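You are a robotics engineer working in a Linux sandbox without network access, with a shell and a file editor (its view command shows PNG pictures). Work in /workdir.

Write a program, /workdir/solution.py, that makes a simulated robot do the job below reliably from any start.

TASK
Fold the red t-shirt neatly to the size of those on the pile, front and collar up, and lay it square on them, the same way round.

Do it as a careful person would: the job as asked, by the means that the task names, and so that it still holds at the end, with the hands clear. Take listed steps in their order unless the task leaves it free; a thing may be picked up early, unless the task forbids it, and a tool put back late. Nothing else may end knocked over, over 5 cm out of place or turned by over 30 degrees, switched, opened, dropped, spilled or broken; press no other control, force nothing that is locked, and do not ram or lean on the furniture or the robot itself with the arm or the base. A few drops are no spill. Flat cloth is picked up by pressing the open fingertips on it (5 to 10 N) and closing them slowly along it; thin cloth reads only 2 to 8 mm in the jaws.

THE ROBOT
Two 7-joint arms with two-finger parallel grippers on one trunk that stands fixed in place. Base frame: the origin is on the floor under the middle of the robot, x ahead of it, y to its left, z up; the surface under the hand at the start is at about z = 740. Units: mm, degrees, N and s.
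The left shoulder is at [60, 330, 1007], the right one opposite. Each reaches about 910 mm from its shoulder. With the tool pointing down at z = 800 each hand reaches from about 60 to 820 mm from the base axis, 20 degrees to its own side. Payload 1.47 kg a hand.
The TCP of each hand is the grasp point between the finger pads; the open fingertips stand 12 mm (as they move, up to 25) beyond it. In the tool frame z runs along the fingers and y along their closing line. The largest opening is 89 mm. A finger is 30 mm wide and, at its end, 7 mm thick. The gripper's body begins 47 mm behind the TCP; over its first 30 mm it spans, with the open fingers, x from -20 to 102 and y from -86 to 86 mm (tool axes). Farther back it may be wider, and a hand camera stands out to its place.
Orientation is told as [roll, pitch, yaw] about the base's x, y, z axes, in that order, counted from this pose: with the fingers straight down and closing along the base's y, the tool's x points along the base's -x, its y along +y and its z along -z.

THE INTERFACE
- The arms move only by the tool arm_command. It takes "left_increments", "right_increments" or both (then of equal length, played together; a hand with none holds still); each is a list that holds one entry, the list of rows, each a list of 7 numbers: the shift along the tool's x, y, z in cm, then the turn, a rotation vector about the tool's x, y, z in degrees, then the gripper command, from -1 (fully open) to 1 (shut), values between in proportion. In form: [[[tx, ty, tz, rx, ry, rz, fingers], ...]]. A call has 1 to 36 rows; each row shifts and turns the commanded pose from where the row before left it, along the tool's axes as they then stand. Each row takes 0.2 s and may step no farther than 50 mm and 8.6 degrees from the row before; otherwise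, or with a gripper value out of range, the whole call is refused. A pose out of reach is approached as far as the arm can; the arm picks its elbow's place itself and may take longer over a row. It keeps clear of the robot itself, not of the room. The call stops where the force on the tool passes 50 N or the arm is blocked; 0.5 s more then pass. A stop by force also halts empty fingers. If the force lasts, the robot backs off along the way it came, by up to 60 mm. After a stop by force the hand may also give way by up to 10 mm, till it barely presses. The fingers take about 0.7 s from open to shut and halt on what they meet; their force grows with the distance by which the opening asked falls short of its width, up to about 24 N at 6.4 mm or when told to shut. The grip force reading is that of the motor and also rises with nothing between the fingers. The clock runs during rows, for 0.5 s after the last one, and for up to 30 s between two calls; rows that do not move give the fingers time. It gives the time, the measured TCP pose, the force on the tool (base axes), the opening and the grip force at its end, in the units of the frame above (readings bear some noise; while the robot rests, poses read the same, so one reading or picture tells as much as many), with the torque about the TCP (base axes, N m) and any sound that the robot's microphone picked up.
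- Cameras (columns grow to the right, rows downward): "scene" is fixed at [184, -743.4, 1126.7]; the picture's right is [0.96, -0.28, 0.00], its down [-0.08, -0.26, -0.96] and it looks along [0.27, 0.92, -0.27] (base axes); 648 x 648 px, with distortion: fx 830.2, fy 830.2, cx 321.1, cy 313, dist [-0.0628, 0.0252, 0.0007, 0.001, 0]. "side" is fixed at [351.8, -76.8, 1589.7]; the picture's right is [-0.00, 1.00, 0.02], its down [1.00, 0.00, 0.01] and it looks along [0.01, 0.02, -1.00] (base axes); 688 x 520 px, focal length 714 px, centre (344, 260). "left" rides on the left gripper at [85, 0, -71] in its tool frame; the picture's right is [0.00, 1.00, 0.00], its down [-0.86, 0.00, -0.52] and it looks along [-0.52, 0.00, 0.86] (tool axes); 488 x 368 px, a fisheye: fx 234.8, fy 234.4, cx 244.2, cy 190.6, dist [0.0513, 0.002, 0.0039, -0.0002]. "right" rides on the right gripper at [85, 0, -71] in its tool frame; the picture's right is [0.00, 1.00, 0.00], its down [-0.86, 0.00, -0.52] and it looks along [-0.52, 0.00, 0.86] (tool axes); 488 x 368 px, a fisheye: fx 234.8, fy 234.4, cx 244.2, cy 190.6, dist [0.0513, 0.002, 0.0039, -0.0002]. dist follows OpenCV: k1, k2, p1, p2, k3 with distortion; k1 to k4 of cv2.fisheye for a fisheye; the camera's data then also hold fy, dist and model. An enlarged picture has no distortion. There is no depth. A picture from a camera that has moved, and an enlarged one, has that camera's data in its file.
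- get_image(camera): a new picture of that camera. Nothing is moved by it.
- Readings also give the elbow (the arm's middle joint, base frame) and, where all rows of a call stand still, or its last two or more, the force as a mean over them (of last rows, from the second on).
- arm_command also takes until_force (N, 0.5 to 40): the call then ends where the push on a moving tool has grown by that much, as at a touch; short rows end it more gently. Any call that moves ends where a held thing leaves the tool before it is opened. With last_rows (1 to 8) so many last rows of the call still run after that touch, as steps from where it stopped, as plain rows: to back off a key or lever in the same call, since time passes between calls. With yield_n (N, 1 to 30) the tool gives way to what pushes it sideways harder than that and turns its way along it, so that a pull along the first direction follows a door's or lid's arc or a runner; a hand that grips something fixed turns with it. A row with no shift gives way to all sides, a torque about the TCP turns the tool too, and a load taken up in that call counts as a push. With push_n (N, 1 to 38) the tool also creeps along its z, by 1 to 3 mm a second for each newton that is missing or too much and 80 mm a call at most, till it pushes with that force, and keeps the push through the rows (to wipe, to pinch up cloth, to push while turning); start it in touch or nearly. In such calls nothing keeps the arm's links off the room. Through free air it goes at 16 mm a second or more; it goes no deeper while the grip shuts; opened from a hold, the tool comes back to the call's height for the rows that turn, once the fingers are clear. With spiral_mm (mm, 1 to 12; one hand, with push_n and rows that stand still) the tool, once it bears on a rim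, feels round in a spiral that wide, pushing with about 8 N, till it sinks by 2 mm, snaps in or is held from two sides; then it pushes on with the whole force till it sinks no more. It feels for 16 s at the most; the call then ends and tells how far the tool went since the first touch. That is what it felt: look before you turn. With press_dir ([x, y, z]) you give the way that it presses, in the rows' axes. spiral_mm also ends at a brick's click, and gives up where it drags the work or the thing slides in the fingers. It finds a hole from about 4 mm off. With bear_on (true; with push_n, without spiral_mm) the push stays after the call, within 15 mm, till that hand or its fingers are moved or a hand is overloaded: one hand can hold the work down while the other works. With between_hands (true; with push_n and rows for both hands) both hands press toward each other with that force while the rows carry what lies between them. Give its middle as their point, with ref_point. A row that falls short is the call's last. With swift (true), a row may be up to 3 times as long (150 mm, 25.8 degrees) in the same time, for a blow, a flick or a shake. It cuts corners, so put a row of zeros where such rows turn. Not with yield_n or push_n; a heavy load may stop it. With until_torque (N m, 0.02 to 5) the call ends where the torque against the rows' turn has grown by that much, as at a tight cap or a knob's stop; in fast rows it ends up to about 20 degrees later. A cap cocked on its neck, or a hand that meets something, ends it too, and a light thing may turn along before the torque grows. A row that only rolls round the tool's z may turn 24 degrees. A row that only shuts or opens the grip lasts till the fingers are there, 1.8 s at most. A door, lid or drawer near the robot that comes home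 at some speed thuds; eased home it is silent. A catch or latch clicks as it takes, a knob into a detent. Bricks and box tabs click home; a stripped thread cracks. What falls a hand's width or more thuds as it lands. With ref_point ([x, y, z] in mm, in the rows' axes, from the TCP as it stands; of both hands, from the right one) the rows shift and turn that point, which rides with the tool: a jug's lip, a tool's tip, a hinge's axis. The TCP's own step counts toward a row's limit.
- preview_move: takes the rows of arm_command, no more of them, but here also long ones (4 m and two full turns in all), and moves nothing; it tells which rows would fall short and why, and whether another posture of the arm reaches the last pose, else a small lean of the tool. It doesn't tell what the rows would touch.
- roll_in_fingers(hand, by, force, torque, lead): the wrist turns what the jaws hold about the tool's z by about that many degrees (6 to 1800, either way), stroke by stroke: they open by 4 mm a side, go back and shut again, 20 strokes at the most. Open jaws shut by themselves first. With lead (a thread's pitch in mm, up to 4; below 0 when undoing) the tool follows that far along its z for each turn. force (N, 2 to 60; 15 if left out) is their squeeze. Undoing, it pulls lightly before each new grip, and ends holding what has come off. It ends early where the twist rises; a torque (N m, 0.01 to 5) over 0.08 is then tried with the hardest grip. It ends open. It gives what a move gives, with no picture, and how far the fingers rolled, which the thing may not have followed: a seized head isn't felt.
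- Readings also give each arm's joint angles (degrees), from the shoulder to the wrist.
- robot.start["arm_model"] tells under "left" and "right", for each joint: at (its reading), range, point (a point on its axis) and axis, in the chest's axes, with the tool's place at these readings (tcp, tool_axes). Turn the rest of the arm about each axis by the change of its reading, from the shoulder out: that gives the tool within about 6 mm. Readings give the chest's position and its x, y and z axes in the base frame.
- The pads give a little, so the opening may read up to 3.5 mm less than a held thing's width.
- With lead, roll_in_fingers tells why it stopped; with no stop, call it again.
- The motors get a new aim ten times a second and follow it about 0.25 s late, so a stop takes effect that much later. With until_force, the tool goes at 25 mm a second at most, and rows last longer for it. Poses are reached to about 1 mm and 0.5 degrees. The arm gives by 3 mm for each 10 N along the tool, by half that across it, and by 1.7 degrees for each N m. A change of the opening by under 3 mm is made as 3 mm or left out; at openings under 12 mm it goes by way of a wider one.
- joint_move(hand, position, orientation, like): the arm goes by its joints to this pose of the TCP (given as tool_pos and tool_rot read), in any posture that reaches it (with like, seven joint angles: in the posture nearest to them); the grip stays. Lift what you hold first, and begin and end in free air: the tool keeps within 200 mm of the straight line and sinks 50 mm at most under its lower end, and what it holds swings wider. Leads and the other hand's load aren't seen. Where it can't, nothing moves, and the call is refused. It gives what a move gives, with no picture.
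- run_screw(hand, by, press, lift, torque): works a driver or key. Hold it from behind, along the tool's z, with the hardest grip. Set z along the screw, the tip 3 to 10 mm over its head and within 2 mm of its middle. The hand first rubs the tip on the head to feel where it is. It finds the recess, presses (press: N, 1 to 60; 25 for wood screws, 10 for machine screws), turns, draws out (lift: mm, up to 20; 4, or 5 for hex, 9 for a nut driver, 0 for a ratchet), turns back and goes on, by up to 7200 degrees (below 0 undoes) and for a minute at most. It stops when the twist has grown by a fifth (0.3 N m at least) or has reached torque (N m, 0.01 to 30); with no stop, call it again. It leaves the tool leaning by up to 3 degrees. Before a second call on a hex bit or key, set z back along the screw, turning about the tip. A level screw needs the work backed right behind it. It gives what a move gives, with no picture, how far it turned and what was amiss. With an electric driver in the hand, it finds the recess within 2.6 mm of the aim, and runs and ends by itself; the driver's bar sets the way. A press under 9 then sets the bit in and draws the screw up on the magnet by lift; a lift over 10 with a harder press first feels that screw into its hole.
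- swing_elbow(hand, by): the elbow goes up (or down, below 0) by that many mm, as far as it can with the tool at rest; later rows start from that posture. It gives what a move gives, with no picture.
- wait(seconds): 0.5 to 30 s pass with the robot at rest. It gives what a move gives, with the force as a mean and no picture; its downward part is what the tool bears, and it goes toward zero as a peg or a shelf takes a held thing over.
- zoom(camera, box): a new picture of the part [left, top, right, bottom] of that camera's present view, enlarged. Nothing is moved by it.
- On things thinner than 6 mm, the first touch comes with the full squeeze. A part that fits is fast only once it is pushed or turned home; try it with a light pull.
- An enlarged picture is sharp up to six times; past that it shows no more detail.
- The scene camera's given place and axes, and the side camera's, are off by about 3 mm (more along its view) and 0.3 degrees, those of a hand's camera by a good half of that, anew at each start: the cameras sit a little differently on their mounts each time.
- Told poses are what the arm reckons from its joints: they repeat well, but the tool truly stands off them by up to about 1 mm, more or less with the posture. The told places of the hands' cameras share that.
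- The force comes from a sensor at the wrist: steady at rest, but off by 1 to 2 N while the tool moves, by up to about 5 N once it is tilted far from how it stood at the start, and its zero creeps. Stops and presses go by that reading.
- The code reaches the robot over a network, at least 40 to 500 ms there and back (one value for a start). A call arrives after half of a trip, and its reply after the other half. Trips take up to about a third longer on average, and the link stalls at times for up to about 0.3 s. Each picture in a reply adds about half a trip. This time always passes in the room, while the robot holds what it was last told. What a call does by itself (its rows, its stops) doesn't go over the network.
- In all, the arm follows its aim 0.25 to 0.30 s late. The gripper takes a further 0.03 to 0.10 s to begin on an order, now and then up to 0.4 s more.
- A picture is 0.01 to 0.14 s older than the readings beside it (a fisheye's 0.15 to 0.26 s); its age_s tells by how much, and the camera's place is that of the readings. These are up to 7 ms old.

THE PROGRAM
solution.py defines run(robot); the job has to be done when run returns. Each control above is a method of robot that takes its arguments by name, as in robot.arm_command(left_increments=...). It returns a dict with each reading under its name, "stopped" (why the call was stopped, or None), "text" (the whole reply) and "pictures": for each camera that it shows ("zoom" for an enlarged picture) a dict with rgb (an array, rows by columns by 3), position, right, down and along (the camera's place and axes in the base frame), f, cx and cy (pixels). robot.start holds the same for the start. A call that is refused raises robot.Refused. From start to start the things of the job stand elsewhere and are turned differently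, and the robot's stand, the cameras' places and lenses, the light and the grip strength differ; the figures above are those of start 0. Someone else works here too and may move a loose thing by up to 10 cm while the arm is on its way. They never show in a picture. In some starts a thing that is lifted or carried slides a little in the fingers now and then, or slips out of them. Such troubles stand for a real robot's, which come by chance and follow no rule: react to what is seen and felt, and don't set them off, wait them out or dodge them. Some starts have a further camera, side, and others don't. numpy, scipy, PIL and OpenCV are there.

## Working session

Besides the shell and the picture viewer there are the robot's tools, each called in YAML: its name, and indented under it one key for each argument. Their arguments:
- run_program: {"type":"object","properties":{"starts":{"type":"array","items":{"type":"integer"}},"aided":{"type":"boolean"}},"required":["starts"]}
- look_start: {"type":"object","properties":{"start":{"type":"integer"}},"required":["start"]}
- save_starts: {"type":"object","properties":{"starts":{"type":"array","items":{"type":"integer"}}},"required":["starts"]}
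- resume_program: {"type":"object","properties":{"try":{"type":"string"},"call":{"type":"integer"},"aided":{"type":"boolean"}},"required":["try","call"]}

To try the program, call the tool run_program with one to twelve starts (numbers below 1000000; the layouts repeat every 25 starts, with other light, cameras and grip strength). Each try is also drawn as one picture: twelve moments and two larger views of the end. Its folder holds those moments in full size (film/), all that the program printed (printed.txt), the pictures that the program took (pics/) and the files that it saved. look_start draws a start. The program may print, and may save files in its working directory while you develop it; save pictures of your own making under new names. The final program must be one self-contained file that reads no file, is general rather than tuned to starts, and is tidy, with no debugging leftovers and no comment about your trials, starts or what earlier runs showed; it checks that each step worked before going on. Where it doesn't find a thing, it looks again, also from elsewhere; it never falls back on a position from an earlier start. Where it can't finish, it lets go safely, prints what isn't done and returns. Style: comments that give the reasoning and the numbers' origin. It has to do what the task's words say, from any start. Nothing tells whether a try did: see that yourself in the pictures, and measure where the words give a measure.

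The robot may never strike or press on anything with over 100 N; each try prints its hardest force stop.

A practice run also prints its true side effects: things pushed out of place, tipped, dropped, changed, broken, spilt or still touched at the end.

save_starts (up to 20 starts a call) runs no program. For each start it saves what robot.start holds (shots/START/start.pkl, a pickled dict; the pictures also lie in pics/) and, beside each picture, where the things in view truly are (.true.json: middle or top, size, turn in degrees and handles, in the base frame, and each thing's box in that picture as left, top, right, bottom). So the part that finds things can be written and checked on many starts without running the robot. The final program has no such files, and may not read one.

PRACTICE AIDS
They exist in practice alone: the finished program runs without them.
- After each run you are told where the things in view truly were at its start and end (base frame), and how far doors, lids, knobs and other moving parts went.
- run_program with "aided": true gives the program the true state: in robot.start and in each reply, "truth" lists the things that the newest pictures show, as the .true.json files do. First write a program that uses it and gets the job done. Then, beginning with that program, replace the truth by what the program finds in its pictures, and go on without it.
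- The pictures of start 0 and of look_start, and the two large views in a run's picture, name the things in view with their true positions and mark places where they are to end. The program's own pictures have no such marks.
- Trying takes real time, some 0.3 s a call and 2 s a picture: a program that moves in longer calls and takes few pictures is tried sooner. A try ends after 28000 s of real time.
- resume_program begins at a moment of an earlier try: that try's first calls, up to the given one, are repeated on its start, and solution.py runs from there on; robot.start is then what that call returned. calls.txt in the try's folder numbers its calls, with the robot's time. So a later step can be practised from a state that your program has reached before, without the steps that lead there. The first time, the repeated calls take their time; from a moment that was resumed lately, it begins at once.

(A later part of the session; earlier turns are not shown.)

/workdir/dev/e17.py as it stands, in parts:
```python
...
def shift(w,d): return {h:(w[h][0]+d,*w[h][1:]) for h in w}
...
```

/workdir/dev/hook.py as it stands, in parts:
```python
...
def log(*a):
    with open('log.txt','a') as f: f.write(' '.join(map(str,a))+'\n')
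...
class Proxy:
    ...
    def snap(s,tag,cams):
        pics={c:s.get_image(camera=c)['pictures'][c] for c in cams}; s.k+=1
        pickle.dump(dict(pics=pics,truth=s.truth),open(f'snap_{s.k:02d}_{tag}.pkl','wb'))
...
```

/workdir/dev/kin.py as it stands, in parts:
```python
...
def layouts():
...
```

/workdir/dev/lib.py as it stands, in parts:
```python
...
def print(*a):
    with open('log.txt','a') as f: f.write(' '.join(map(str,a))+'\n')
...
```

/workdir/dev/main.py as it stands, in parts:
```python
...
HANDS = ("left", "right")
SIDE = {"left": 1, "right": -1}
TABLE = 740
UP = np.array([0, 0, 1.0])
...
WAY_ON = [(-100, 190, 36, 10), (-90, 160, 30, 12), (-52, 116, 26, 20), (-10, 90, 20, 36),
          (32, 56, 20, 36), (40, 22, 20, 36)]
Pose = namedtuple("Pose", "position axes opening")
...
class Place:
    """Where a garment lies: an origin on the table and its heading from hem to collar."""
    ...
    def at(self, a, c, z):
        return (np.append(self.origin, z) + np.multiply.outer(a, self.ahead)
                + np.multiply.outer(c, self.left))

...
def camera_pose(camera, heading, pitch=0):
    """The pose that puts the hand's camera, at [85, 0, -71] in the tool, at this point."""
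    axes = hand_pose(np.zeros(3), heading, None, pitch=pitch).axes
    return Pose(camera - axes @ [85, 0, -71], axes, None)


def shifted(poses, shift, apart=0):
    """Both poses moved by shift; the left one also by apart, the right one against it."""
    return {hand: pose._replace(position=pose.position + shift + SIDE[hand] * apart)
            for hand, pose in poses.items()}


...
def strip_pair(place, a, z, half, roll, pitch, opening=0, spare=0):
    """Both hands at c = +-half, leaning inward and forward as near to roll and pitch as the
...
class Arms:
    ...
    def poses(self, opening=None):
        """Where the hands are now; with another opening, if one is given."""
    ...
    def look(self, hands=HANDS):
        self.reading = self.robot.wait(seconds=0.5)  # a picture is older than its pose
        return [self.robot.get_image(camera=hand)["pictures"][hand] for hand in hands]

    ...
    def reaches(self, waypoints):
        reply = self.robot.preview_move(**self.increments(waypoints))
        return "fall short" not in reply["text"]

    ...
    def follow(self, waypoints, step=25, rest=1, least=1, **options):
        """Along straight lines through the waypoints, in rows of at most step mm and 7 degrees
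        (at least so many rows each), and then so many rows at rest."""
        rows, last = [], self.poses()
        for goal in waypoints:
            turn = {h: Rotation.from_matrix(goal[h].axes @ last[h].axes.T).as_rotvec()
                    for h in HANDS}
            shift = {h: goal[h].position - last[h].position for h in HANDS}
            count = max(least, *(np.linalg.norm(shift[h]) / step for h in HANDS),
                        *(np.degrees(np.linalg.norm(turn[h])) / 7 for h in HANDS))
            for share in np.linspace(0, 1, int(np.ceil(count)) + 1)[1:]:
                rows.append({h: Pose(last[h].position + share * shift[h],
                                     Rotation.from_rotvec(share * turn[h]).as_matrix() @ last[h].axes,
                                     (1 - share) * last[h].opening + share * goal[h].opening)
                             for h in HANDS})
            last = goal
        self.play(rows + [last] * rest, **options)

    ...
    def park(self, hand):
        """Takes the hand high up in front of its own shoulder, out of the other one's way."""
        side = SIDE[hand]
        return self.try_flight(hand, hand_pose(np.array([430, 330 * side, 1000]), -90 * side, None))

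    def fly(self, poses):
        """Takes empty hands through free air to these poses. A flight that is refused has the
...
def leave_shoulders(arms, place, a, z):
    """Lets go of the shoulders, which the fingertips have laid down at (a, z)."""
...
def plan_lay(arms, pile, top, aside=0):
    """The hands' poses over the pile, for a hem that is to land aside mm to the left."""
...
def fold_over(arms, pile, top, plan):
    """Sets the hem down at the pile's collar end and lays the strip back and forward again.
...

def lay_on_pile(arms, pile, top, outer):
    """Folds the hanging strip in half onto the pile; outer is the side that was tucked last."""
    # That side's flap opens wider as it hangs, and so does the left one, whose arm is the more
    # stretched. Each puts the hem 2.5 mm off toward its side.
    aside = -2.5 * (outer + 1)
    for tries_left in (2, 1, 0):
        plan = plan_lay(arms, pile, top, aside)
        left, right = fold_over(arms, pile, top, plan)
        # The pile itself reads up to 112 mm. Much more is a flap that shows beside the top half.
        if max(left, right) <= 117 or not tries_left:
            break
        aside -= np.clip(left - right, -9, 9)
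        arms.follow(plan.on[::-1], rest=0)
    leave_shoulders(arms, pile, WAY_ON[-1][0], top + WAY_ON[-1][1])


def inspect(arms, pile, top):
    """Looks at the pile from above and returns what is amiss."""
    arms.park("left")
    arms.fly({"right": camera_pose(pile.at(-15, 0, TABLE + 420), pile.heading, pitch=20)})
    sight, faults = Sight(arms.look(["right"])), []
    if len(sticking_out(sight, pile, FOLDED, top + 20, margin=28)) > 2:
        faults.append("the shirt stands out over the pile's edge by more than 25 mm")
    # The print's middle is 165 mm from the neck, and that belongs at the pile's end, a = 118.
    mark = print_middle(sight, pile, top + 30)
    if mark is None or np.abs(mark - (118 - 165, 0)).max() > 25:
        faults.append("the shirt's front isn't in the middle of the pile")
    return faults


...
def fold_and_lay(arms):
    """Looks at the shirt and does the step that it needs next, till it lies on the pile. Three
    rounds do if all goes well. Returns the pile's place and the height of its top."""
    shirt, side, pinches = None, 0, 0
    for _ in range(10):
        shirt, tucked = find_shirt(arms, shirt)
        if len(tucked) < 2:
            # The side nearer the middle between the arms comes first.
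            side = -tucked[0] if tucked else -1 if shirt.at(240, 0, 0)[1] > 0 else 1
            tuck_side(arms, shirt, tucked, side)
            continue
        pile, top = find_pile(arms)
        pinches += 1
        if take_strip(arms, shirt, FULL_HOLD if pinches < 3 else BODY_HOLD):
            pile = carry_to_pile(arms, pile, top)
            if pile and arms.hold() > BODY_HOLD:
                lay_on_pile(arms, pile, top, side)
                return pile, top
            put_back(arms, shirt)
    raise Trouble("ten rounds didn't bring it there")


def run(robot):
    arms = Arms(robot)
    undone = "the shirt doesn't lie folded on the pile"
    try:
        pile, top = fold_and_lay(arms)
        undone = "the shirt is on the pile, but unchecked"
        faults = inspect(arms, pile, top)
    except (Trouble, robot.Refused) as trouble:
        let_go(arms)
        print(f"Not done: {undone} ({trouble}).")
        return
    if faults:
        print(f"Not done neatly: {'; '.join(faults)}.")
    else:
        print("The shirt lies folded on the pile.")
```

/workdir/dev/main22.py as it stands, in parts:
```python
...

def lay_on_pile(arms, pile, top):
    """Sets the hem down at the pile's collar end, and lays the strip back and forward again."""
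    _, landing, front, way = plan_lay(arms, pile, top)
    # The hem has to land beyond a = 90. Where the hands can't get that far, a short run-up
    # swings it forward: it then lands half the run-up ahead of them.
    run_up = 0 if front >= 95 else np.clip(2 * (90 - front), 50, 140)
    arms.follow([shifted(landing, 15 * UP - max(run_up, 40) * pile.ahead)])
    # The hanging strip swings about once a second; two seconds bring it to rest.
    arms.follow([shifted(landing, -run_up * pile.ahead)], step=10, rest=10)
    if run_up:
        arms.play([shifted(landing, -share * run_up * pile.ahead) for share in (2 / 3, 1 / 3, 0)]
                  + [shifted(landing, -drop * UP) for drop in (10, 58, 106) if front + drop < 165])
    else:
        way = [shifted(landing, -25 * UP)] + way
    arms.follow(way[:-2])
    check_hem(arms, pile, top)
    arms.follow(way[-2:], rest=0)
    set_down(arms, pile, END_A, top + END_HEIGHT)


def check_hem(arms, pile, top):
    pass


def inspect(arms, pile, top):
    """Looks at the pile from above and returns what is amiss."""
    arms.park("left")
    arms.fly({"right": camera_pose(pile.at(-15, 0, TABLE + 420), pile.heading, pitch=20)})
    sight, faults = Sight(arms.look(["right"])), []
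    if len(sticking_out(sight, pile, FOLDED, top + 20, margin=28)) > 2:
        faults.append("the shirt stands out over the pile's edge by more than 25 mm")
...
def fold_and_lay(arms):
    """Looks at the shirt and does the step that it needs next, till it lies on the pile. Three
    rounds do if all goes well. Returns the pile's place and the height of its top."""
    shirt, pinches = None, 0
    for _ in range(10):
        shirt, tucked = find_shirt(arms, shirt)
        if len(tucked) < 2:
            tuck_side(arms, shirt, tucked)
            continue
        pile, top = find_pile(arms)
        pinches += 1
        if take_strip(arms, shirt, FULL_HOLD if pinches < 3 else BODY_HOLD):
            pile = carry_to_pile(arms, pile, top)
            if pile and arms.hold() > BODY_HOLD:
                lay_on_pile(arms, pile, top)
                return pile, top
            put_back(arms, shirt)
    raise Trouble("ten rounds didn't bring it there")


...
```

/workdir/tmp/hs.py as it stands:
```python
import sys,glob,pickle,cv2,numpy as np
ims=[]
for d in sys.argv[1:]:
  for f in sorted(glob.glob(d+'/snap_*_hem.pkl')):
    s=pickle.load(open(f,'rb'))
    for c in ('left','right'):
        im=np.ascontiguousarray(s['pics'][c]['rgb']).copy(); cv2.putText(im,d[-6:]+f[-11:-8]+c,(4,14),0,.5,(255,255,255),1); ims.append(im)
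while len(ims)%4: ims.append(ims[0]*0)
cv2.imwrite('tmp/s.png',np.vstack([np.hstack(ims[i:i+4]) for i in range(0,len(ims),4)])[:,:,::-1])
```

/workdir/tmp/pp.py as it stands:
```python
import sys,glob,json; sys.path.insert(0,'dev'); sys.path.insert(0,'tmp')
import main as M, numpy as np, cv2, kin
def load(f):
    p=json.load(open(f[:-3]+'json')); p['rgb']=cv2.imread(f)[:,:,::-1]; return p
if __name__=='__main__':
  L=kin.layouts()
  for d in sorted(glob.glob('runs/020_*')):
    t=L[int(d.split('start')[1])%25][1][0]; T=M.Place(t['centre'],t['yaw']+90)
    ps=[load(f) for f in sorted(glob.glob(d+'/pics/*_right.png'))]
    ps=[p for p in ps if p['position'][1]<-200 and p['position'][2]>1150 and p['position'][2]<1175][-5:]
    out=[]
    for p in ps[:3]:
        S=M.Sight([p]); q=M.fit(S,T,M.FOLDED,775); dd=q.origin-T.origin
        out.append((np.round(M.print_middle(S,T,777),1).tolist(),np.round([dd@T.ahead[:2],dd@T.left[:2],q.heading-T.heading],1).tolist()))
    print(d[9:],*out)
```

View /workdir/tmp/s.png

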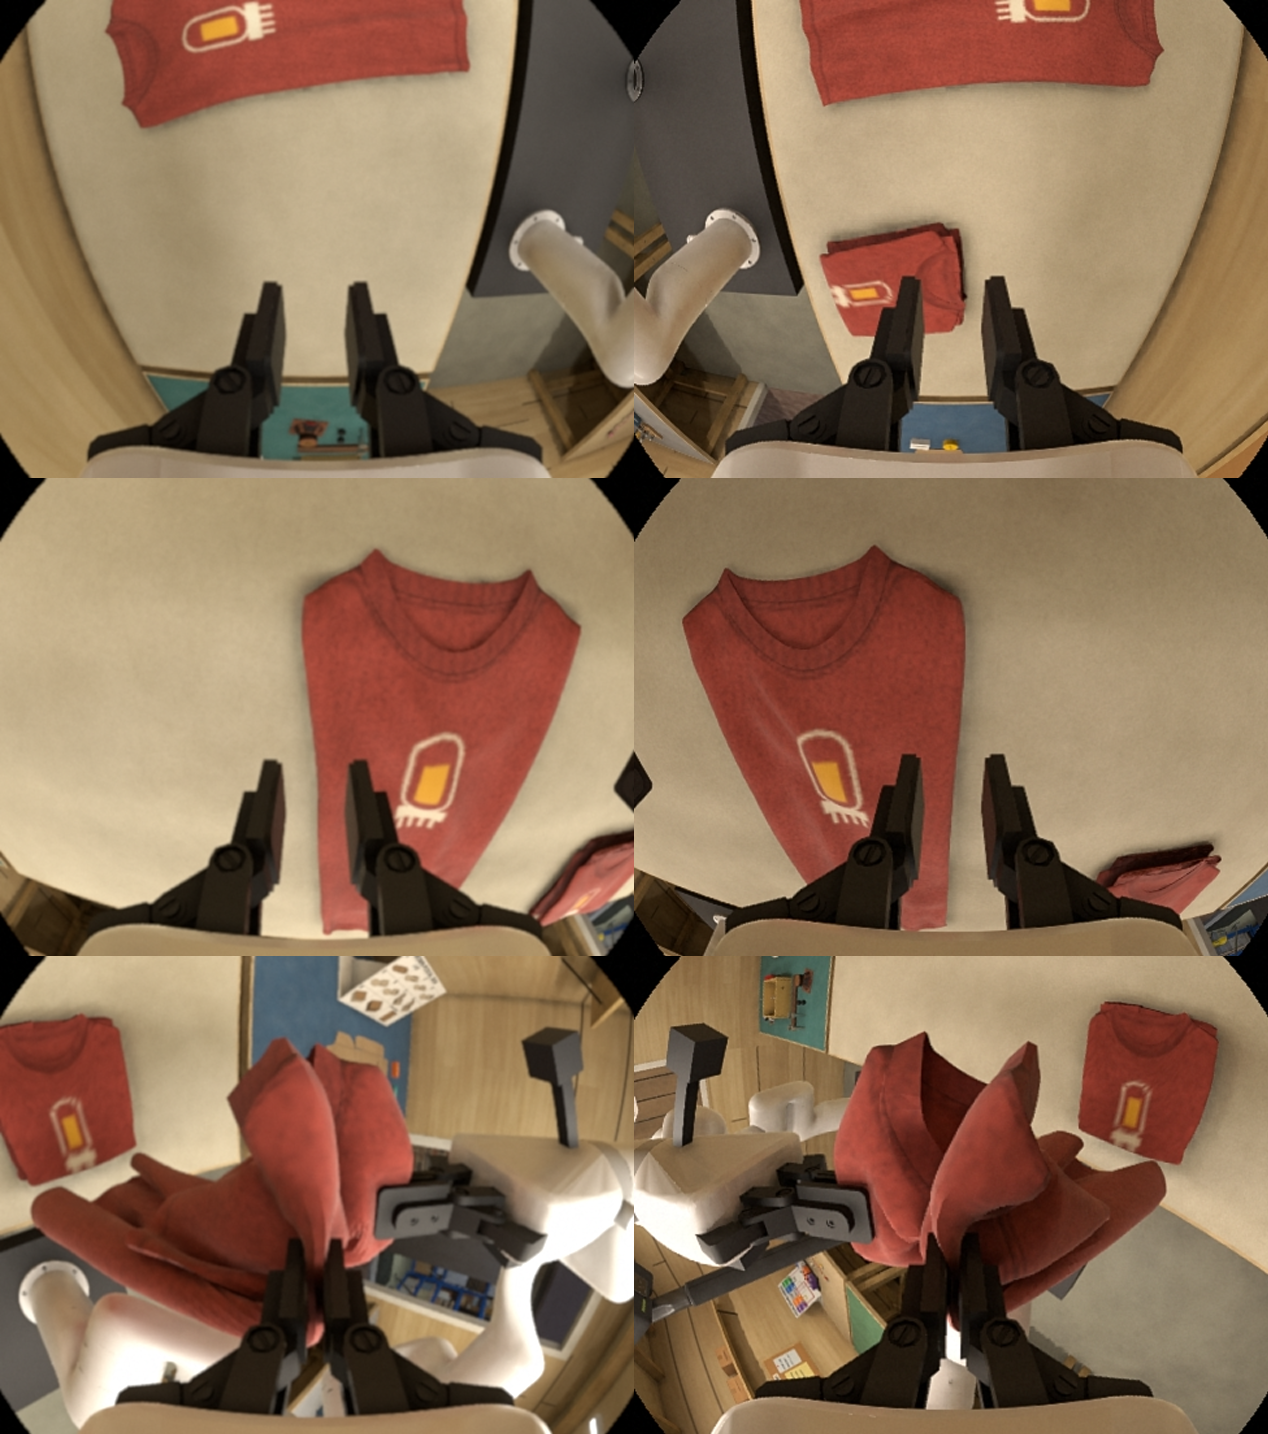

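```bash
cd /workdir && for d in $(ls -d runs/02[2-6]_* | awk -F'start' '{print $2%25, $0}' | sort -n | cut -d' ' -f2); do echo "$(( ${d##*start} % 25 )) ${d:5} first=$(grep SHIRT $d/log.txt | sed -n 2p | grep -oE '\((-?1),\)') $(grep LAND $d/log.txt | sed -E "s/LAND //; s/\{'hem': //; s/, 'neck.*//; s/\.[0-9]//g" | tr '\n' ';' | cut -c1-230)"; done
```

```text
0 022_start52000 first=(1,) 0 68 24 24 [107, 114] [[81, 58], [93, -58]];1 32 50 -21 [107, 108] [[40, 32], [50, -39]];2 50 50 4 [106, 108] [[68, 42], [76, -34]];3 68 50 29 [106, 108] [[87, 50], [97, -40]];4 68 24 24 [108, 109] [[88, 59], [91, -51]];
0 022_start53000 first=(1,) 0 50 50 4 [106, 109] [[77, 44], [67, -43]];1 68 24 24 [104, 121] [[94, 52], [89, -68]];2 32 50 -21 [106, 107] [[45, 24], [46, -33]];3 68 50 34 [106, 107] [[111, 40], [101, -38]];4 50 50 4 [106, 107] [[84, 35], [77, -26]];
0 023_start64000 first=(1,) 8 [113, 109] [[78, 67], [82, -26]];
0 024_start76000 first=(1,) 9 50 [132, 147] [[80, 45], [76, -39]];19 50 [144, 137] [[90, 63], [84, -10]];14 50 [129, 138] [[87, 48], [74, -16]];
0 024_start77000 first=(1,) 4 50 [129, 152] [[70, 63], [60, -47]];14 50 [134, 149] [[80, 108], [71, -40]];24 50 [152, 152] [[77, 152], [82, -28]];
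0 025_start88000 first=(1,) 4 50 [116, 108] [[67, 73], [67, -27]];
0 026_start98000 first=(1,) 4 50 [113, 113] [[64, 84], [56, -44]];
1 025_start96001 first=(-1,) 124 32 [107, 108] [[101, 47], [87, -46]];
2 023_start71002 first=(-1,) -8 [107, 110] [[99, 45], [95, -54]];
2 026_start98002 first=(-1,) 124 32 [112, 107] [[96, 51], [98, -43]];
3 022_start56003 first=(-1,) 0 32 50 124 [108, 107] [[105, 66], [97, -47]];1 68 24 124 [123, 114] [[101, 99], [94, -62]];2 50 50 124 [114, 108] [[110, 70], [102, -51]];3 68 50 124 [122, 107] [[113, 86], [106, -45]];4 32 50 124 [110, 109] [[115, 51], [105, -49
3 025_start90003 first=(-1,) 124 32 [118, 113] [[95, 83], [83, -61]];124 32 [109, 115] [[102, 51], [90, -62]];
4 023_start72004 first=(-1,) -8 [106, 113] [[108, 30], [96, -50]];
4 026_start98004 first=(-1,) 124 32 [108, 106] [[105, 36], [95, -46]];
5 022_start57005 first=(-1,) 0 32 50 124 [116, 109] [[103, 78], [87, -34]];1 68 50 124 [125, 109] [[111, 89], [105, -34]];2 68 24 124 [128, 108] [[108, 104], [100, -56]];3 50 50 124 [124, 109] [[111, 79], [107, -33]];4 32 50 124 [116, 109] [[113, 61], [107, -
5 023_start68005 first=(-1,) -8 [109, 131] [[90, 36], [83, -128]];2 [109, 107] [[94, 41], [96, -60]];
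5 025_start91005 first=(-1,) 124 32 [108, 106] [[93, 43], [94, -46]];
6 023_start73006 first=(-1,) -8 [111, 109] [[101, 45], [95, -46]];
6 024_start82006 first=(-1,) 114 32 [135, 122] [[94, 27], [99, -46]];104 32 [125, 131] [[90, 15], [93, -45]];109 32 [126, 132] [[93, 14], [100, -42]];
7 024_start84007 first=(-1,) 124 32 [129, 142] [[98, 45], [85, -53]];124 32 [140, 127] [[104, 61], [95, -30]];124 32 [136, 132] [[98, 35], [89, -38]];
8 026_start98008 first=(-1,) 124 32 [113, 120] [[91, 69], [80, -72]];124 32 [118, 110] [[91, 77], [88, -55]];124 32 [113, 118] [[95, 57], [90, -63]];
9 022_start58009 first=(-1,) 0 68 24 124 [127, 114] [[100, 110], [94, -88]];1 68 50 124 [127, 112] [[111, 90], [104, -72]];2 50 50 124 [118, 110] [[110, 71], [109, -60]];3 32 50 124 [112, 107] [[111, 59], [110, -39]];4 68 24 124 [125, 116] [[112, 107], [101, 
9 025_start92009 first=(-1,) 124 32 [108, 112] [[103, 46], [100, -57]];
10 022_start54010 first=(-1,) 0 32 50 4 [117, 109] [[65, 65], [61, -21]];1 68 50 34 [123, 109] [[91, 77], [96, -18]];2 68 24 34 [127, 108] [[95, 87], [94, -35]];3 50 50 19 [121, 109] [[87, 71], [85, -15]];4 32 50 4 [114, 109] [[71, 52], [69, -3]];
10 023_start65010 first=(-1,) -8 [109, 109] [[63, 55], [68, -30]];
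10 024_start78010 first=(-1,) 19 50 [132, 148] [[90, 66], [77, -29]];29 50 [144, 136] [[99, 62], [95, -17]];24 50 [141, 139] [[99, 62], [92, -27]];
10 025_start89010 first=(-1,) 19 50 [111, 106] [[81, 45], [83, -49]];
11 022_start62011 first=(1,) 0 50 50 124 [108, 112] [[111, 49], [102, -37]];1 32 50 64 [106, 107] [[97, 20], [79, -16]];2 68 24 124 [106, 113] [[116, 35], [112, -47]];3 68 50 124 [114, 108] [[124, 51], [116, -33]];4 50 50 124 [106, 107] [[122, 36], [113, -10]
11 023_start67011 first=(1,) 8 [121, 108] [[100, 90], [90, -31]];-2 [108, 115] [[105, 47], [95, -46]];
11 024_start80011 first=(1,) 59 32 [135, 149] [[72, 35], [69, -50]];79 32 [143, 147] [[78, 41], [76, -46]];89 32 [139, 146] [[88, 56], [83, -60]];
11 026_start98011 first=(1,) 59 32 [111, 113] [[83, 29], [81, -50]];
12 022_start59012 first=(-1,) 0 50 50 124 [123, 108] [[96, 82], [93, -52]];1 68 50 124 [127, 108] [[106, 87], [104, -47]];2 32 50 124 [120, 107] [[105, 71], [97, -42]];3 68 24 124 [127, 107] [[99, 92], [97, -54]];4 50 50 124 [119, 108] [[110, 69], [106, -41]];
12 023_start69012 first=(-1,) -8 [108, 112] [[92, 19], [93, -53]];
12 025_start93012 first=(-1,) 124 32 [107, 109] [[108, 56], [97, -51]];
13 022_start55013 first=(1,) 0 68 24 79 [118, 129] [[101, 80], [94, -95]];1 50 50 39 [111, 112] [[90, 53], [98, -60]];2 68 50 79 [113, 117] [[111, 63], [120, -69]];3 32 50 -6 [106, 107] [[64, 35], [59, -42]];4 68 24 79 [105, 118] [[102, 45], [108, -74]];
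13 023_start66013 first=(1,) 8 [113, 110] [[88, 64], [83, -22]];
13 024_start79013 first=(1,) 24 50 [125, 140] [[90, 32], [91, -43]];44 50 [133, 133] [[97, 37], [94, -28]];44 50 [137, 129] [[92, 53], [97, -31]];
13 026_start98013 first=(1,) 34 50 [111, 107] [[100, 25], [93, -21]];
14 024_start85014 first=(-1,) 124 32 [146, 148] [[94, 45], [83, -62]];124 32 [140, 148] [[104, 47], [97, -52]];124 32 [144, 144] [[103, 54], [95, -50]];
15 022_start63015 first=(-1,) 0 32 50 124 [116, 109] [[103, 74], [100, -34]];1 68 24 124 [122, 112] [[111, 93], [107, -65]];2 50 50 124 [120, 108] [[115, 87], [109, -38]];3 68 50 124 [122, 108] [[118, 94], [108, -39]];4 32 50 124 [114, 109] [[114, 71], [104, -
15 026_start98015 first=(-1,) 124 32 [105, 107] [[96, 34], [90, -46]];
16 022_start60016 first=(-1,) 0 68 24 124 [144, 112] [[89, 134], [89, -52]];1 32 50 124 [112, 109] [[107, 84], [86, -38]];2 68 50 124 [124, 108] [[112, 92], [102, -30]];3 50 50 124 [121, 108] [[114, 93], [99, -26]];4 68 24 124 [123, 107] [[110, 111], [100, -38
16 023_start70016 first=(-1,) 
16 025_start94016 first=(-1,) 124 32 [106, 111] [[102, 36], [92, -59]];
17 026_start98017 first=(-1,) 124 32 [111, 113] [[90, 39], [86, -52]];
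18 023_start74018 first=(-1,) -8 [111, 116] [[108, 61], [97, -62]];-3 [111, 109] [[112, 60], [102, -42]];
18 026_start98018 first=(-1,) 114 32 [105, 109] [[114, 35], [105, -45]];
19 024_start86019 first=(-1,) 124 32 [145, 138] [[95, 59], [80, -57]];124 32 [142, 135] [[101, 48], [87, -69]];124 32 [130, 134] [[101, 37], [89, -97]];
20 025_start97020 first=(-1,) 124 32 [109, 119] [[99, 46], [90, -66]];124 32 [117, 108] [[105, 74], [94, -49]];
21 022_start61021 first=(-1,) 0 50 50 124 [113, 107] [[107, 57], [103, -43]];1 68 50 124 [116, 107] [[115, 68], [107, -43]];2 32 50 124 [111, 107] [[112, 63], [100, -43]];3 68 24 124 [123, 106] [[114, 108], [103, -47]];4 50 50 124 [123, 107] [[113, 99], [96, -
21 025_start95021 first=(-1,) 124 32 [106, 109] [[88, 55], [79, -48]];
22 024_start83022 first=(1,) 124 32 [148, 133] [[101, 66], [95, -38]];119 32 [135, 143] [[116, 40], [102, -35]];124 32 [143, 136] [[116, 43], [110, -23]];
22 026_start98022 first=(1,) 124 32 [116, 105] [[107, 65], [99, -27]];
23 024_start87023 first=(-1,) 124 32 [138, 142] [[101, 36], [89, -77]];124 32 [142, 135] [[111, 28], [105, -67]];124 32 [142, 136] [[109, 34], [99, -66]];
23 026_start98023 first=(-1,) 124 32 [110, 110] [[107, 60], [95, -52]];
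24 023_start75024 first=(-1,) -8 [115, 109] [[83, 38], [81, -47]];
24 024_start81024 first=(-1,) 79 32 [144, 154] [[94, 27], [83, -37]];89 32 [148, 144] [[108, 34], [101, -35]];84 32 [149, 147] [[102, 29], [100, -43]];
24 026_start98024 first=(-1,) 84 32 [108, 107] [[87, 12], [85, -41]];
```

```bash
cd /workdir && sed -n '/^LAND/,/SHOT s1/p' runs/026_start98000/log.txt | cut -c1-330; for d in runs/026_*; do echo $d $(grep -E "^END" $d/log.txt | sed -E "s/.*'hem': //; s/\.[0-9]//g; s/'neck'://"); done
```

```text
LAND 4 50 [113, 113] {'hem': [[64.0, 84.6], [56.9, -44.1]], 'neck': [107.8, -6.0]}
81 arm_c 5  t=171.3 real=1375  | [501.6, -421.7, 823.8] w=44.0 F=[-0.7, 0.2, 1.8] | [480.7, -600.8, 825.9] w=44.0 F=[-0.2, 0.1, 1.0] 
82 arm_c 6  t=173.6 real=1393  | [487.3, -378.6, 954.3] w=44.4 F=[-0.3, 0.4, 0.7] | [452.1, -643.5, 957.1] w=44.0 F=[0.0, -0.8, 0.4] 
83 joint left  t=177.4 real=1397  | [429.9, 330.2, 1023.7] w=44.4 F=[0.0, 0.1, 0.2] | [452.1, -643.4, 957.1] w=44.0 F=[0.1, -0.3, 0.5] 
84 joint right  t=180.4 real=1402  | [429.8, 329.9, 1023.7] w=44.4 F=[0.0, 0.1, 0.0] | [395.5, -501.5, 1064.5] w=44.0 F=[-0.1, -0.7, 0.8] 
85 wait None  t=181.8 real=1403  | [429.9, 330.0, 1023.7] w=44.4 F=[0.0, 0.2, 0.0] | [395.8, -501.8, 1064.3] w=44.0 F=[-0.2, -0.5, 0.6] 
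86 image right
  PRINT [-42.7, -5.2]
END [] {'hem': [[61.5, 97.4], [57.1, -45.1]], 'neck': [115.8, -14.1]}
87 image right
SHOT s0 44.0
88 joint right  t=184.4 real=1409  | [429.8, 330.0, 1023.7] w=44.4 F=[0.0, 0.1, -0.1] | [378.5, -556.2, 1014.1] w=44.0 F=[0.0, -0.5, 0.5] 
89 wait None  t=185.8 real=1410  | [429.9, 330.0, 1023.7] w=44.4 F=[0.1, 0.0, 0.0] | [378.7, -555.9, 1014.1] w=44.0 F=[0.0, -0.4, 0.4] 
90 image right
91 joint right  t=188.3 real=1415  | [429.8, 330.2, 1023.7] w=44.4 F=[0.0, 0.2, -0.2] | [392.1, -446.4, 1014.8] w=44.0 F=[-0.4, -0.2, 0.9] 
92 wait None  t=189.7 real=1417  | [429.9, 330.1, 1023.7] w=44.4 F=[0.0, 0.3, -0.3] | [392.2, -446.5, 1014.6] w=44.0 F=[-0.3, -0.3, 1.0] 
93 image right
94 joint left  t=194.3 real=1424  | [487.4, -378.5, 954.4] w=44.4 F=[-0.5, 0.5, 1.0] | [392.1, -446.6, 1014.6] w=44.0 F=[-0.2, 0.0, 0.5] 
95 joint right  t=197.3 real=1427  | [487.1, -378.5, 953.9] w=44.4 F=[-0.3, 0.8, 1.0] | [451.8, -643.3, 956.8] w=44.0 F=[0.0, -0.2, 0.8] 
96 arm_c 5  t=200.0 real=1436  | [534.7, -423.6, 853.7] w=14.4 F=[-0.6, 0.8, 1.7] | [509.0, -602.6, 857.5] w=13.7 F=[0.0, 0.1, 1.1] 
97 arm_c 5  t=202.3 real=1460  | [533.9, -421.8, 826.6] w=14.1 F=[-0.4, 0.6, 2.0] | [509.2, -602.2, 820.7] w=13.7 F=[-0.5, 0.1, 3.6] ['left hand out of reach, approached as far as the arm can: row 3 (row 3: the arm is stretched; short by 13.0 mm and 1.0 degrees)']
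98 arm_c 2  t=204.4 real=1475  | [534.7, -422.4, 851.6] w=14.4 F=[-0.8, 0.6, 2.1] | [509.2, -600.7, 855.6] w=13.7 F=[-0.4, 0.3, 0.9] 
99 arm_c 4  t=206.0 real=1477  | [505.4, -419.4, 855.8] w=14.4 F=[-0.5, 0.9, 1.5] | [482.1, -599.0, 862.9] w=13.7 F=[-0.2, -0.2, 0.8] 
100 arm_c 5  t=207.9 real=1495  | [504.7, -420.5, 821.6] w=14.1 F=[-0.6, 1.5, 4.5] | [479.0, -598.0, 823.8] w=13.7 F=[0.3, 0.0, 3.8] 
101 arm_c 2  t=209.2 real=1514  | [503.3, -419.4, 850.2] w=14.4 F=[-0.1, 1.0, 1.0] | [482.1, -598.4, 861.0] w=13.7 F=[0.0, -0.2, 0.6] 
102 arm_c 2  t=210.6 real=1520  | [472.3, -418.7, 861.3] w=14.4 F=[-0.1, 0.8, 1.2] | [448.9, -595.4, 863.4] w=13.7 F=[0.2, -0.7, 0.7] 
103 arm_c 5  t=212.5 real=1540  | [470.9, -418.4, 822.7] w=14.1 F=[-0.1, 1.1, 3.7] | [448.8, -594.0, 825.5] w=13.7 F=[0.0, -0.4, 2.0] 
104 arm_c 2  t=213.9 real=1559  | [470.3, -418.5, 857.4] w=14.4 F=[0.0, 0.4, 1.0] | [449.3, -595.2, 862.5] w=13.7 F=[0.0, 0.1, 0.4] 
105 arm_c 6  t=216.1 real=1561  | [487.6, -378.0, 955.4] w=43.7 F=[-0.5, 0.7, 0.8] | [451.5, -643.7, 957.6] w=43.7 F=[0.1, -0.2, 0.8] 
106 joint left  t=219.8 real=1565  | [429.7, 330.4, 1024.3] w=43.7 F=[0.1, -0.1, 0.1] | [452.4, -642.6, 957.1] w=43.7 F=[0.4, 0.0, 1.1] 
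107 joint right  t=221.8 real=1568  | [430.0, 329.9, 1023.8] w=43.7 F=[-0.1, 0.2, 0.2] | [395.5, -501.4, 1064.5] w=43.7 F=[-0.4, -0.4, 0.6] 
108 wait None  t=223.1 real=1571  | [430.1, 329.9, 1023.8] w=43.7 F=[0.1, 0.2, 0.1] | [395.7, -501.9, 1064.2] w=43.7 F=[-0.2, -0.5, 0.4] 
109 image right
  PRINT [-42.4, -5.1]
END [] {'hem': [[60.6, 97.2], [57.1, -45.1]], 'neck': [117.0, -15.0]}
110 image right
SHOT s1 39.0
runs/026_start98000 [[61, 97], [57, -45]], [115, -14]} [[60, 97], [57, -45]], [117, -15]}
runs/026_start98002 [[93, 54], [98, -44]], [113, 3]} [[93, 54], [97, -41]], [114, 3]} [[93, 54], [97, -41]], [115, 2]} [[93, 55], [97, -41]], [115, 2]}
runs/026_start98004 [[103, 40], [96, -45]], [113, 7]} [[104, 38], [96, -45]], [115, 6]} [[104, 37], [96, -45]], [116, 6]} [[104, 37], [96, -45]], [116, 6]}
runs/026_start98008 [[93, 60], [90, -63]], [116, 1]} [[94, 59], [90, -63]], [119, 0]} [[94, 60], [90, -63]], [121, 0]} [[94, 58], [90, -63]], [121, 0]}
runs/026_start98011 [[82, 29], [82, -49]], [108, -2]} [[84, 27], [82, -49]], [112, -3]} [[84, 26], [82, -49]], [113, -2]} [[85, 21], [82, -48]], [117, -4]}
runs/026_start98013 [[100, 25], [96, -21]], [112, -10]} [[100, 24], [96, -21]], [113, -11]} [[101, 24], [96, -21]], [114, -10]} [[101, 24], [96, -20]], [114, -4]}
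runs/026_start98015 [[96, 34], [91, -45]], [117, 10]} [[96, 33], [91, -44]], [119, 12]} [[96, 33], [90, -44]], [120, 12]} [[95, 32], [90, -44]], [120, 12]}
runs/026_start98017 [[89, 40], [86, -52]], [116, 5]} [[89, 41], [87, -52]], [117, 6]} [[91, 40], [87, -52]], [122, 6]} [[91, 41], [87, -51]], [121, 8]}
runs/026_start98018 [[114, 34], [104, -45]], [114, 7]} [[113, 35], [106, -44]], [113, 6]} [[114, 35], [106, -44]], [113, 6]} [[113, 35], [106, -46]], [112, 7]}
runs/026_start98022 [[105, 69], [99, -27]], [117, -1]} [[105, 68], [99, -26]], [119, -1]} [[105, 68], [99, -26]], [120, -1]} [[105, 69], [99, -26]], [120, -2]}
runs/026_start98023 [[107, 60], [95, -52]], [113, 4]} [[109, 61], [95, -52]], [114, 4]} [[109, 61], [96, -51]], [114, 4]} [[108, 61], [96, -51]], [114, 4]}
runs/026_start98024 [[86, 11], [81, -42]], [109, 5]} [[86, 11], [84, -41]], [111, 6]} [[87, 11], [86, -41]], [114, 7]} [[87, 11], [86, -41]], [115, 7]}
```

```bash
cd /workdir && cat > tmp/k8.py <<'E'
import sys; sys.path.insert(0,'tmp'); sys.path.insert(0,'dev')
from pp import kin
import main as m, numpy as np
L=kin.layouts()
def lean(pile,pose,hand):
    f=pose.axes[:,2]; r=np.degrees(np.arcsin(-m.SIDE[hand]*f@pile.left)); p=np.degrees(np.arctan2(f@pile.ahead,-f[2])); return f"{r:3.0f}/{p:2.0f}"
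for k in range(25):
    t=L[k][1][0]; pile=m.Place(t['centre'],t['yaw']+90); out=[]
    for a,h,half,roll,pitch in [(40,22,81,20,36),(70,17,78,16,20),(35,17,78,16,20),(-70,17,78,16,20)]:
        ps,off=m.strip_pair(pile,a,782+h,half,roll,pitch,spare=0); out.append(' '.join(lean(pile,ps[x],x) for x in m.HANDS)+('' if off<np.inf else ' X'))
    print(k,t['centre'][:2],t['yaw']+90,' | '.join(out))
E
python tmp/k8.py; python tmp/hs.py runs/026_start98000 runs/025_start88000
```

```text
0 [465.0, -513.0] -7.0  34/44  20/44 |  46/46  16/46 X |  44/34  16/34 |  20/22  16/22
1 [344.0, -378.0] 0.0  26/34  20/34 |  16/20  16/20 |  16/20  16/20 |  32/12  22/12
2 [404.0, -424.0] 2.0  20/36  20/36 |  16/20  16/20 |  16/20  16/20 |  24/10  16/10
3 [432.0, -365.0] -11.0  20/36  20/36 |  16/20  16/20 |  16/20  16/20 |  16/14  22/14
4 [440.0, -375.0] 12.0  20/36  20/36 |  16/20  16/20 |  16/20  16/20 |  16/12  16/12
5 [415.0, -363.0] -4.0  20/36  20/36 |  16/20  16/20 |  16/20  16/20 |  16/18  22/18
6 [455.0, -434.0] 0.0  20/36  20/36 |  18/22  16/22 |  16/20  16/20 |  16/20  16/20
7 [450.0, -340.0] 9.0  20/36  20/36 |  16/20  16/20 |  16/20  16/20 |  18/20  16/20
8 [372.0, -420.0] 9.0  34/30  20/30 |  16/20  16/20 |  16/20  16/20 |  26/-2  16/-2 X
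9 [423.0, -411.0] 1.0  20/36  20/36 |  16/20  16/20 |  16/20  16/20 |  22/16  16/16
10 [546.0, -434.0] -15.0  24/42  20/42 |  32/54  16/54 X |  34/36  16/36 |  16/20  16/20
11 [432.0, -511.0] 14.0  28/30  20/30 |  32/22  16/22 |  30/20  16/20 |  28/ 2  16/ 2
12 [426.0, -341.0] -14.0  20/34  22/34 |  16/20  16/20 |  16/20  16/20 |  16/12  32/12
13 [521.0, -482.0] 10.0  30/40  20/40 |  44/28  16/28 |  36/24  16/24 |  26/20  16/20
14 [544.0, -336.0] 19.0  20/36  20/36 |  16/20  16/20 |  16/20  16/20 |  16/20  16/20
15 [433.0, -437.0] 24.0  16/26  20/26 |  16/20  16/20 |  16/20  16/20 |  14/ 2  16/ 2
16 [423.0, -307.0] 9.0  20/36  20/36 |  16/20  16/20 |  16/20  16/20 |  16/18  16/18
17 [392.0, -316.0] 27.0  28/28  20/28 |  16/20  16/20 |  16/20  16/20 |  28/-0  16/ 0
18 [414.0, -414.0] -18.0  20/36  20/36 |  16/20  16/20 |  16/20  16/20 |  16/16  26/16
19 [344.0, -318.0] 3.0  20/32  26/32 |  16/20  16/20 |  16/20  18/20 |  24/14  32/14
20 [375.0, -321.0] -16.0  20/32  40/32 |  16/20  16/20 |  16/16  22/16 |  16/-0  38/ 0
21 [374.0, -400.0] -16.0  20/34  24/34 |  16/20  16/20 |  16/20  16/20 |  16/12  30/12
22 [361.0, -476.0] -4.0  26/30  20/30 |  18/20  16/20 |  16/20  16/20 |  30/ 4  16/ 4
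23 [479.0, -378.0] 14.0  20/36  20/36 |  16/20  16/20 |  16/20  16/20 |  16/18  16/18
24 [508.0, -425.0] 4.0  20/36  20/36 |  24/22  16/22 |  18/22  16/22 |  16/20  16/20
```

View /workdir/tmp/s.png

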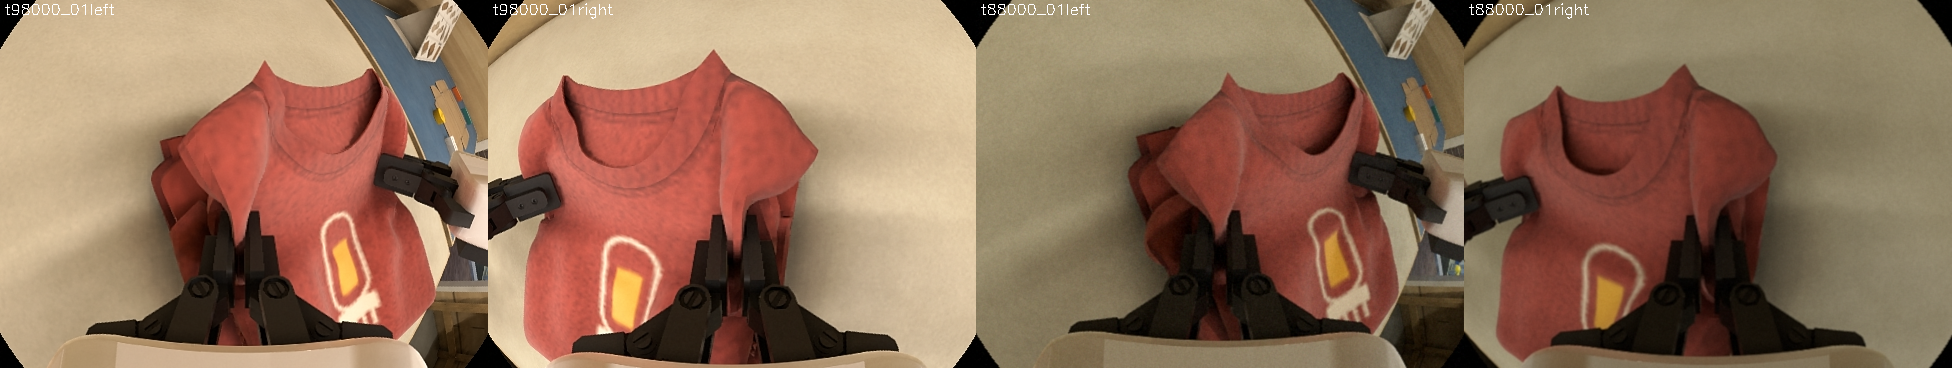

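```bash
cd /workdir && cp dev/main.py dev/main25.py && python - <<'E'
s=open('dev/main.py').read()
old=s[s.index('def lay_on_pile('):s.index('def inspect(')]
new='''def lay_on_pile(arms, pile, top):
    """Folds the hanging strip in half onto the pile, anew if the lower half shows beside it."""
    # The hem drifts about 4 mm toward the arm that reaches across the body.
    aside = 4 * np.sign(pile.origin[1])
    for tries_left in (2, 1, 0):
        plan = plan_lay(arms, pile, top, aside)
        left, right = fold_over(arms, pile, top, plan)
        # The pile itself reads up to 112 mm, and the top half ends at 104.
        if max(left, right) <= 117 or not tries_left:
            break
        aside -= np.clip((left - right) / 2, -8, 8)
        arms.follow(plan.on[::-1], rest=0)
    leave_shoulders(arms, pile, WAY_ON[-1][0], top + WAY_ON[-1][1])


def pat_flat(arms, pile, top):
    """Presses down the ridges that the jaws have left along both edges. The fingertips only go
    straight down and up, since a stroke would drag the top half aside."""
    clear = arms.poses()
    for a in range(65, -80, -35):  # a finger is 30 mm wide
        # The ridges stand up to 45 mm over the pile; pressed to 17, they push back with 3 N.
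        low = strip_pair(pile, a, top + 17, 80, 16, 20, opening=16)[0]
        high = shifted(low, 40 * UP)
        if arms.reaches([high, low]):
            arms.follow([high, low], step=15, rest=2)
            arms.follow([high], rest=0)
    arms.follow([clear], rest=0)


'''
s=s.replace(old,new)
s=s.replace('''    shirt, side, pinches = None, 0, 0
''','''    shirt, pinches = None, 0
''').replace("lay_on_pile(arms, pile, top, side)","lay_on_pile(arms, pile, top)")
s=s.replace('''        undone = "the shirt is on the pile, but unchecked"
''','''        undone = "the shirt is on the pile, but not yet smoothed and checked"
        pat_flat(arms, pile, top)
''')
s=s.replace('''                rows.append({h: Pose(last[h].position + share * shift[h],
                                     Rotation.from_rotvec(share * turn[h]).as_matrix() @ last[h].axes,
                                     (1 - share) * last[h].opening + share * goal[h].opening)
                             for h in HANDS})
''','''                rows.append({
                    h: Pose(last[h].position + share * shift[h],
                            Rotation.from_rotvec(share * turn[h]).as_matrix() @ last[h].axes,
                            (1 - share) * last[h].opening + share * goal[h].opening)
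                    for h in HANDS})
''')
open('dev/main.py','w').write(s)
E
awk 'length>100' dev/main.py; python -m pyflakes dev/main.py 2>&1 | head; cat > dev/v27.py <<'E'
def variant(rng,robot):
    global pat_flat,inspect
    orig=inspect; pat=pat_flat
    def stereo(arms,pile,top,tag):
        pics=[]
        for c in (-55,55):
            arms.fly({'right':camera_pose(pile.at(-25,c,TABLE+370),pile.heading,pitch=20)})
            p=arms.look(['right'])[0]
            ray=pile.at(0,0,top+25)-p['position']; u=p['cx']+p['f']*np.arctan2(ray@p['right'],ray@p['along']); w=p['cy']+p['f']*np.arctan2(ray@p['down'],ray@p['along'])
            pics.append(P.r.zoom(camera='right',box=[int(u-115),int(w-105),int(u+115),int(w+105)])['pictures']['zoom'])
        pickle.dump(dict(pics=pics,origin=pile.origin,heading=pile.heading,top=top),open(f'stereo_{tag}.pkl','wb'))
    def pat2(arms,pile,top):
        clear=arms.poses(); orig(arms,pile,top); P.snap('s0',('right',)); log('SHOT s0',P.known['shirt']['top_z']-781); stereo(arms,pile,top,'s0')
        arms.fly(clear); pat(arms,pile,top)
    def insp(arms,pile,top):
        arms.park('left'); stereo(arms,pile,top,'s1'); out=orig(arms,pile,top); log('SHOT s1',P.known['shirt']['top_z']-781); return out
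    pat_flat,inspect=pat2,insp
    return {}
E
cat dev/main.py dev/hook.py dev/v27.py > solution.py
```

```text
python3.13: No module named pyflakes
```

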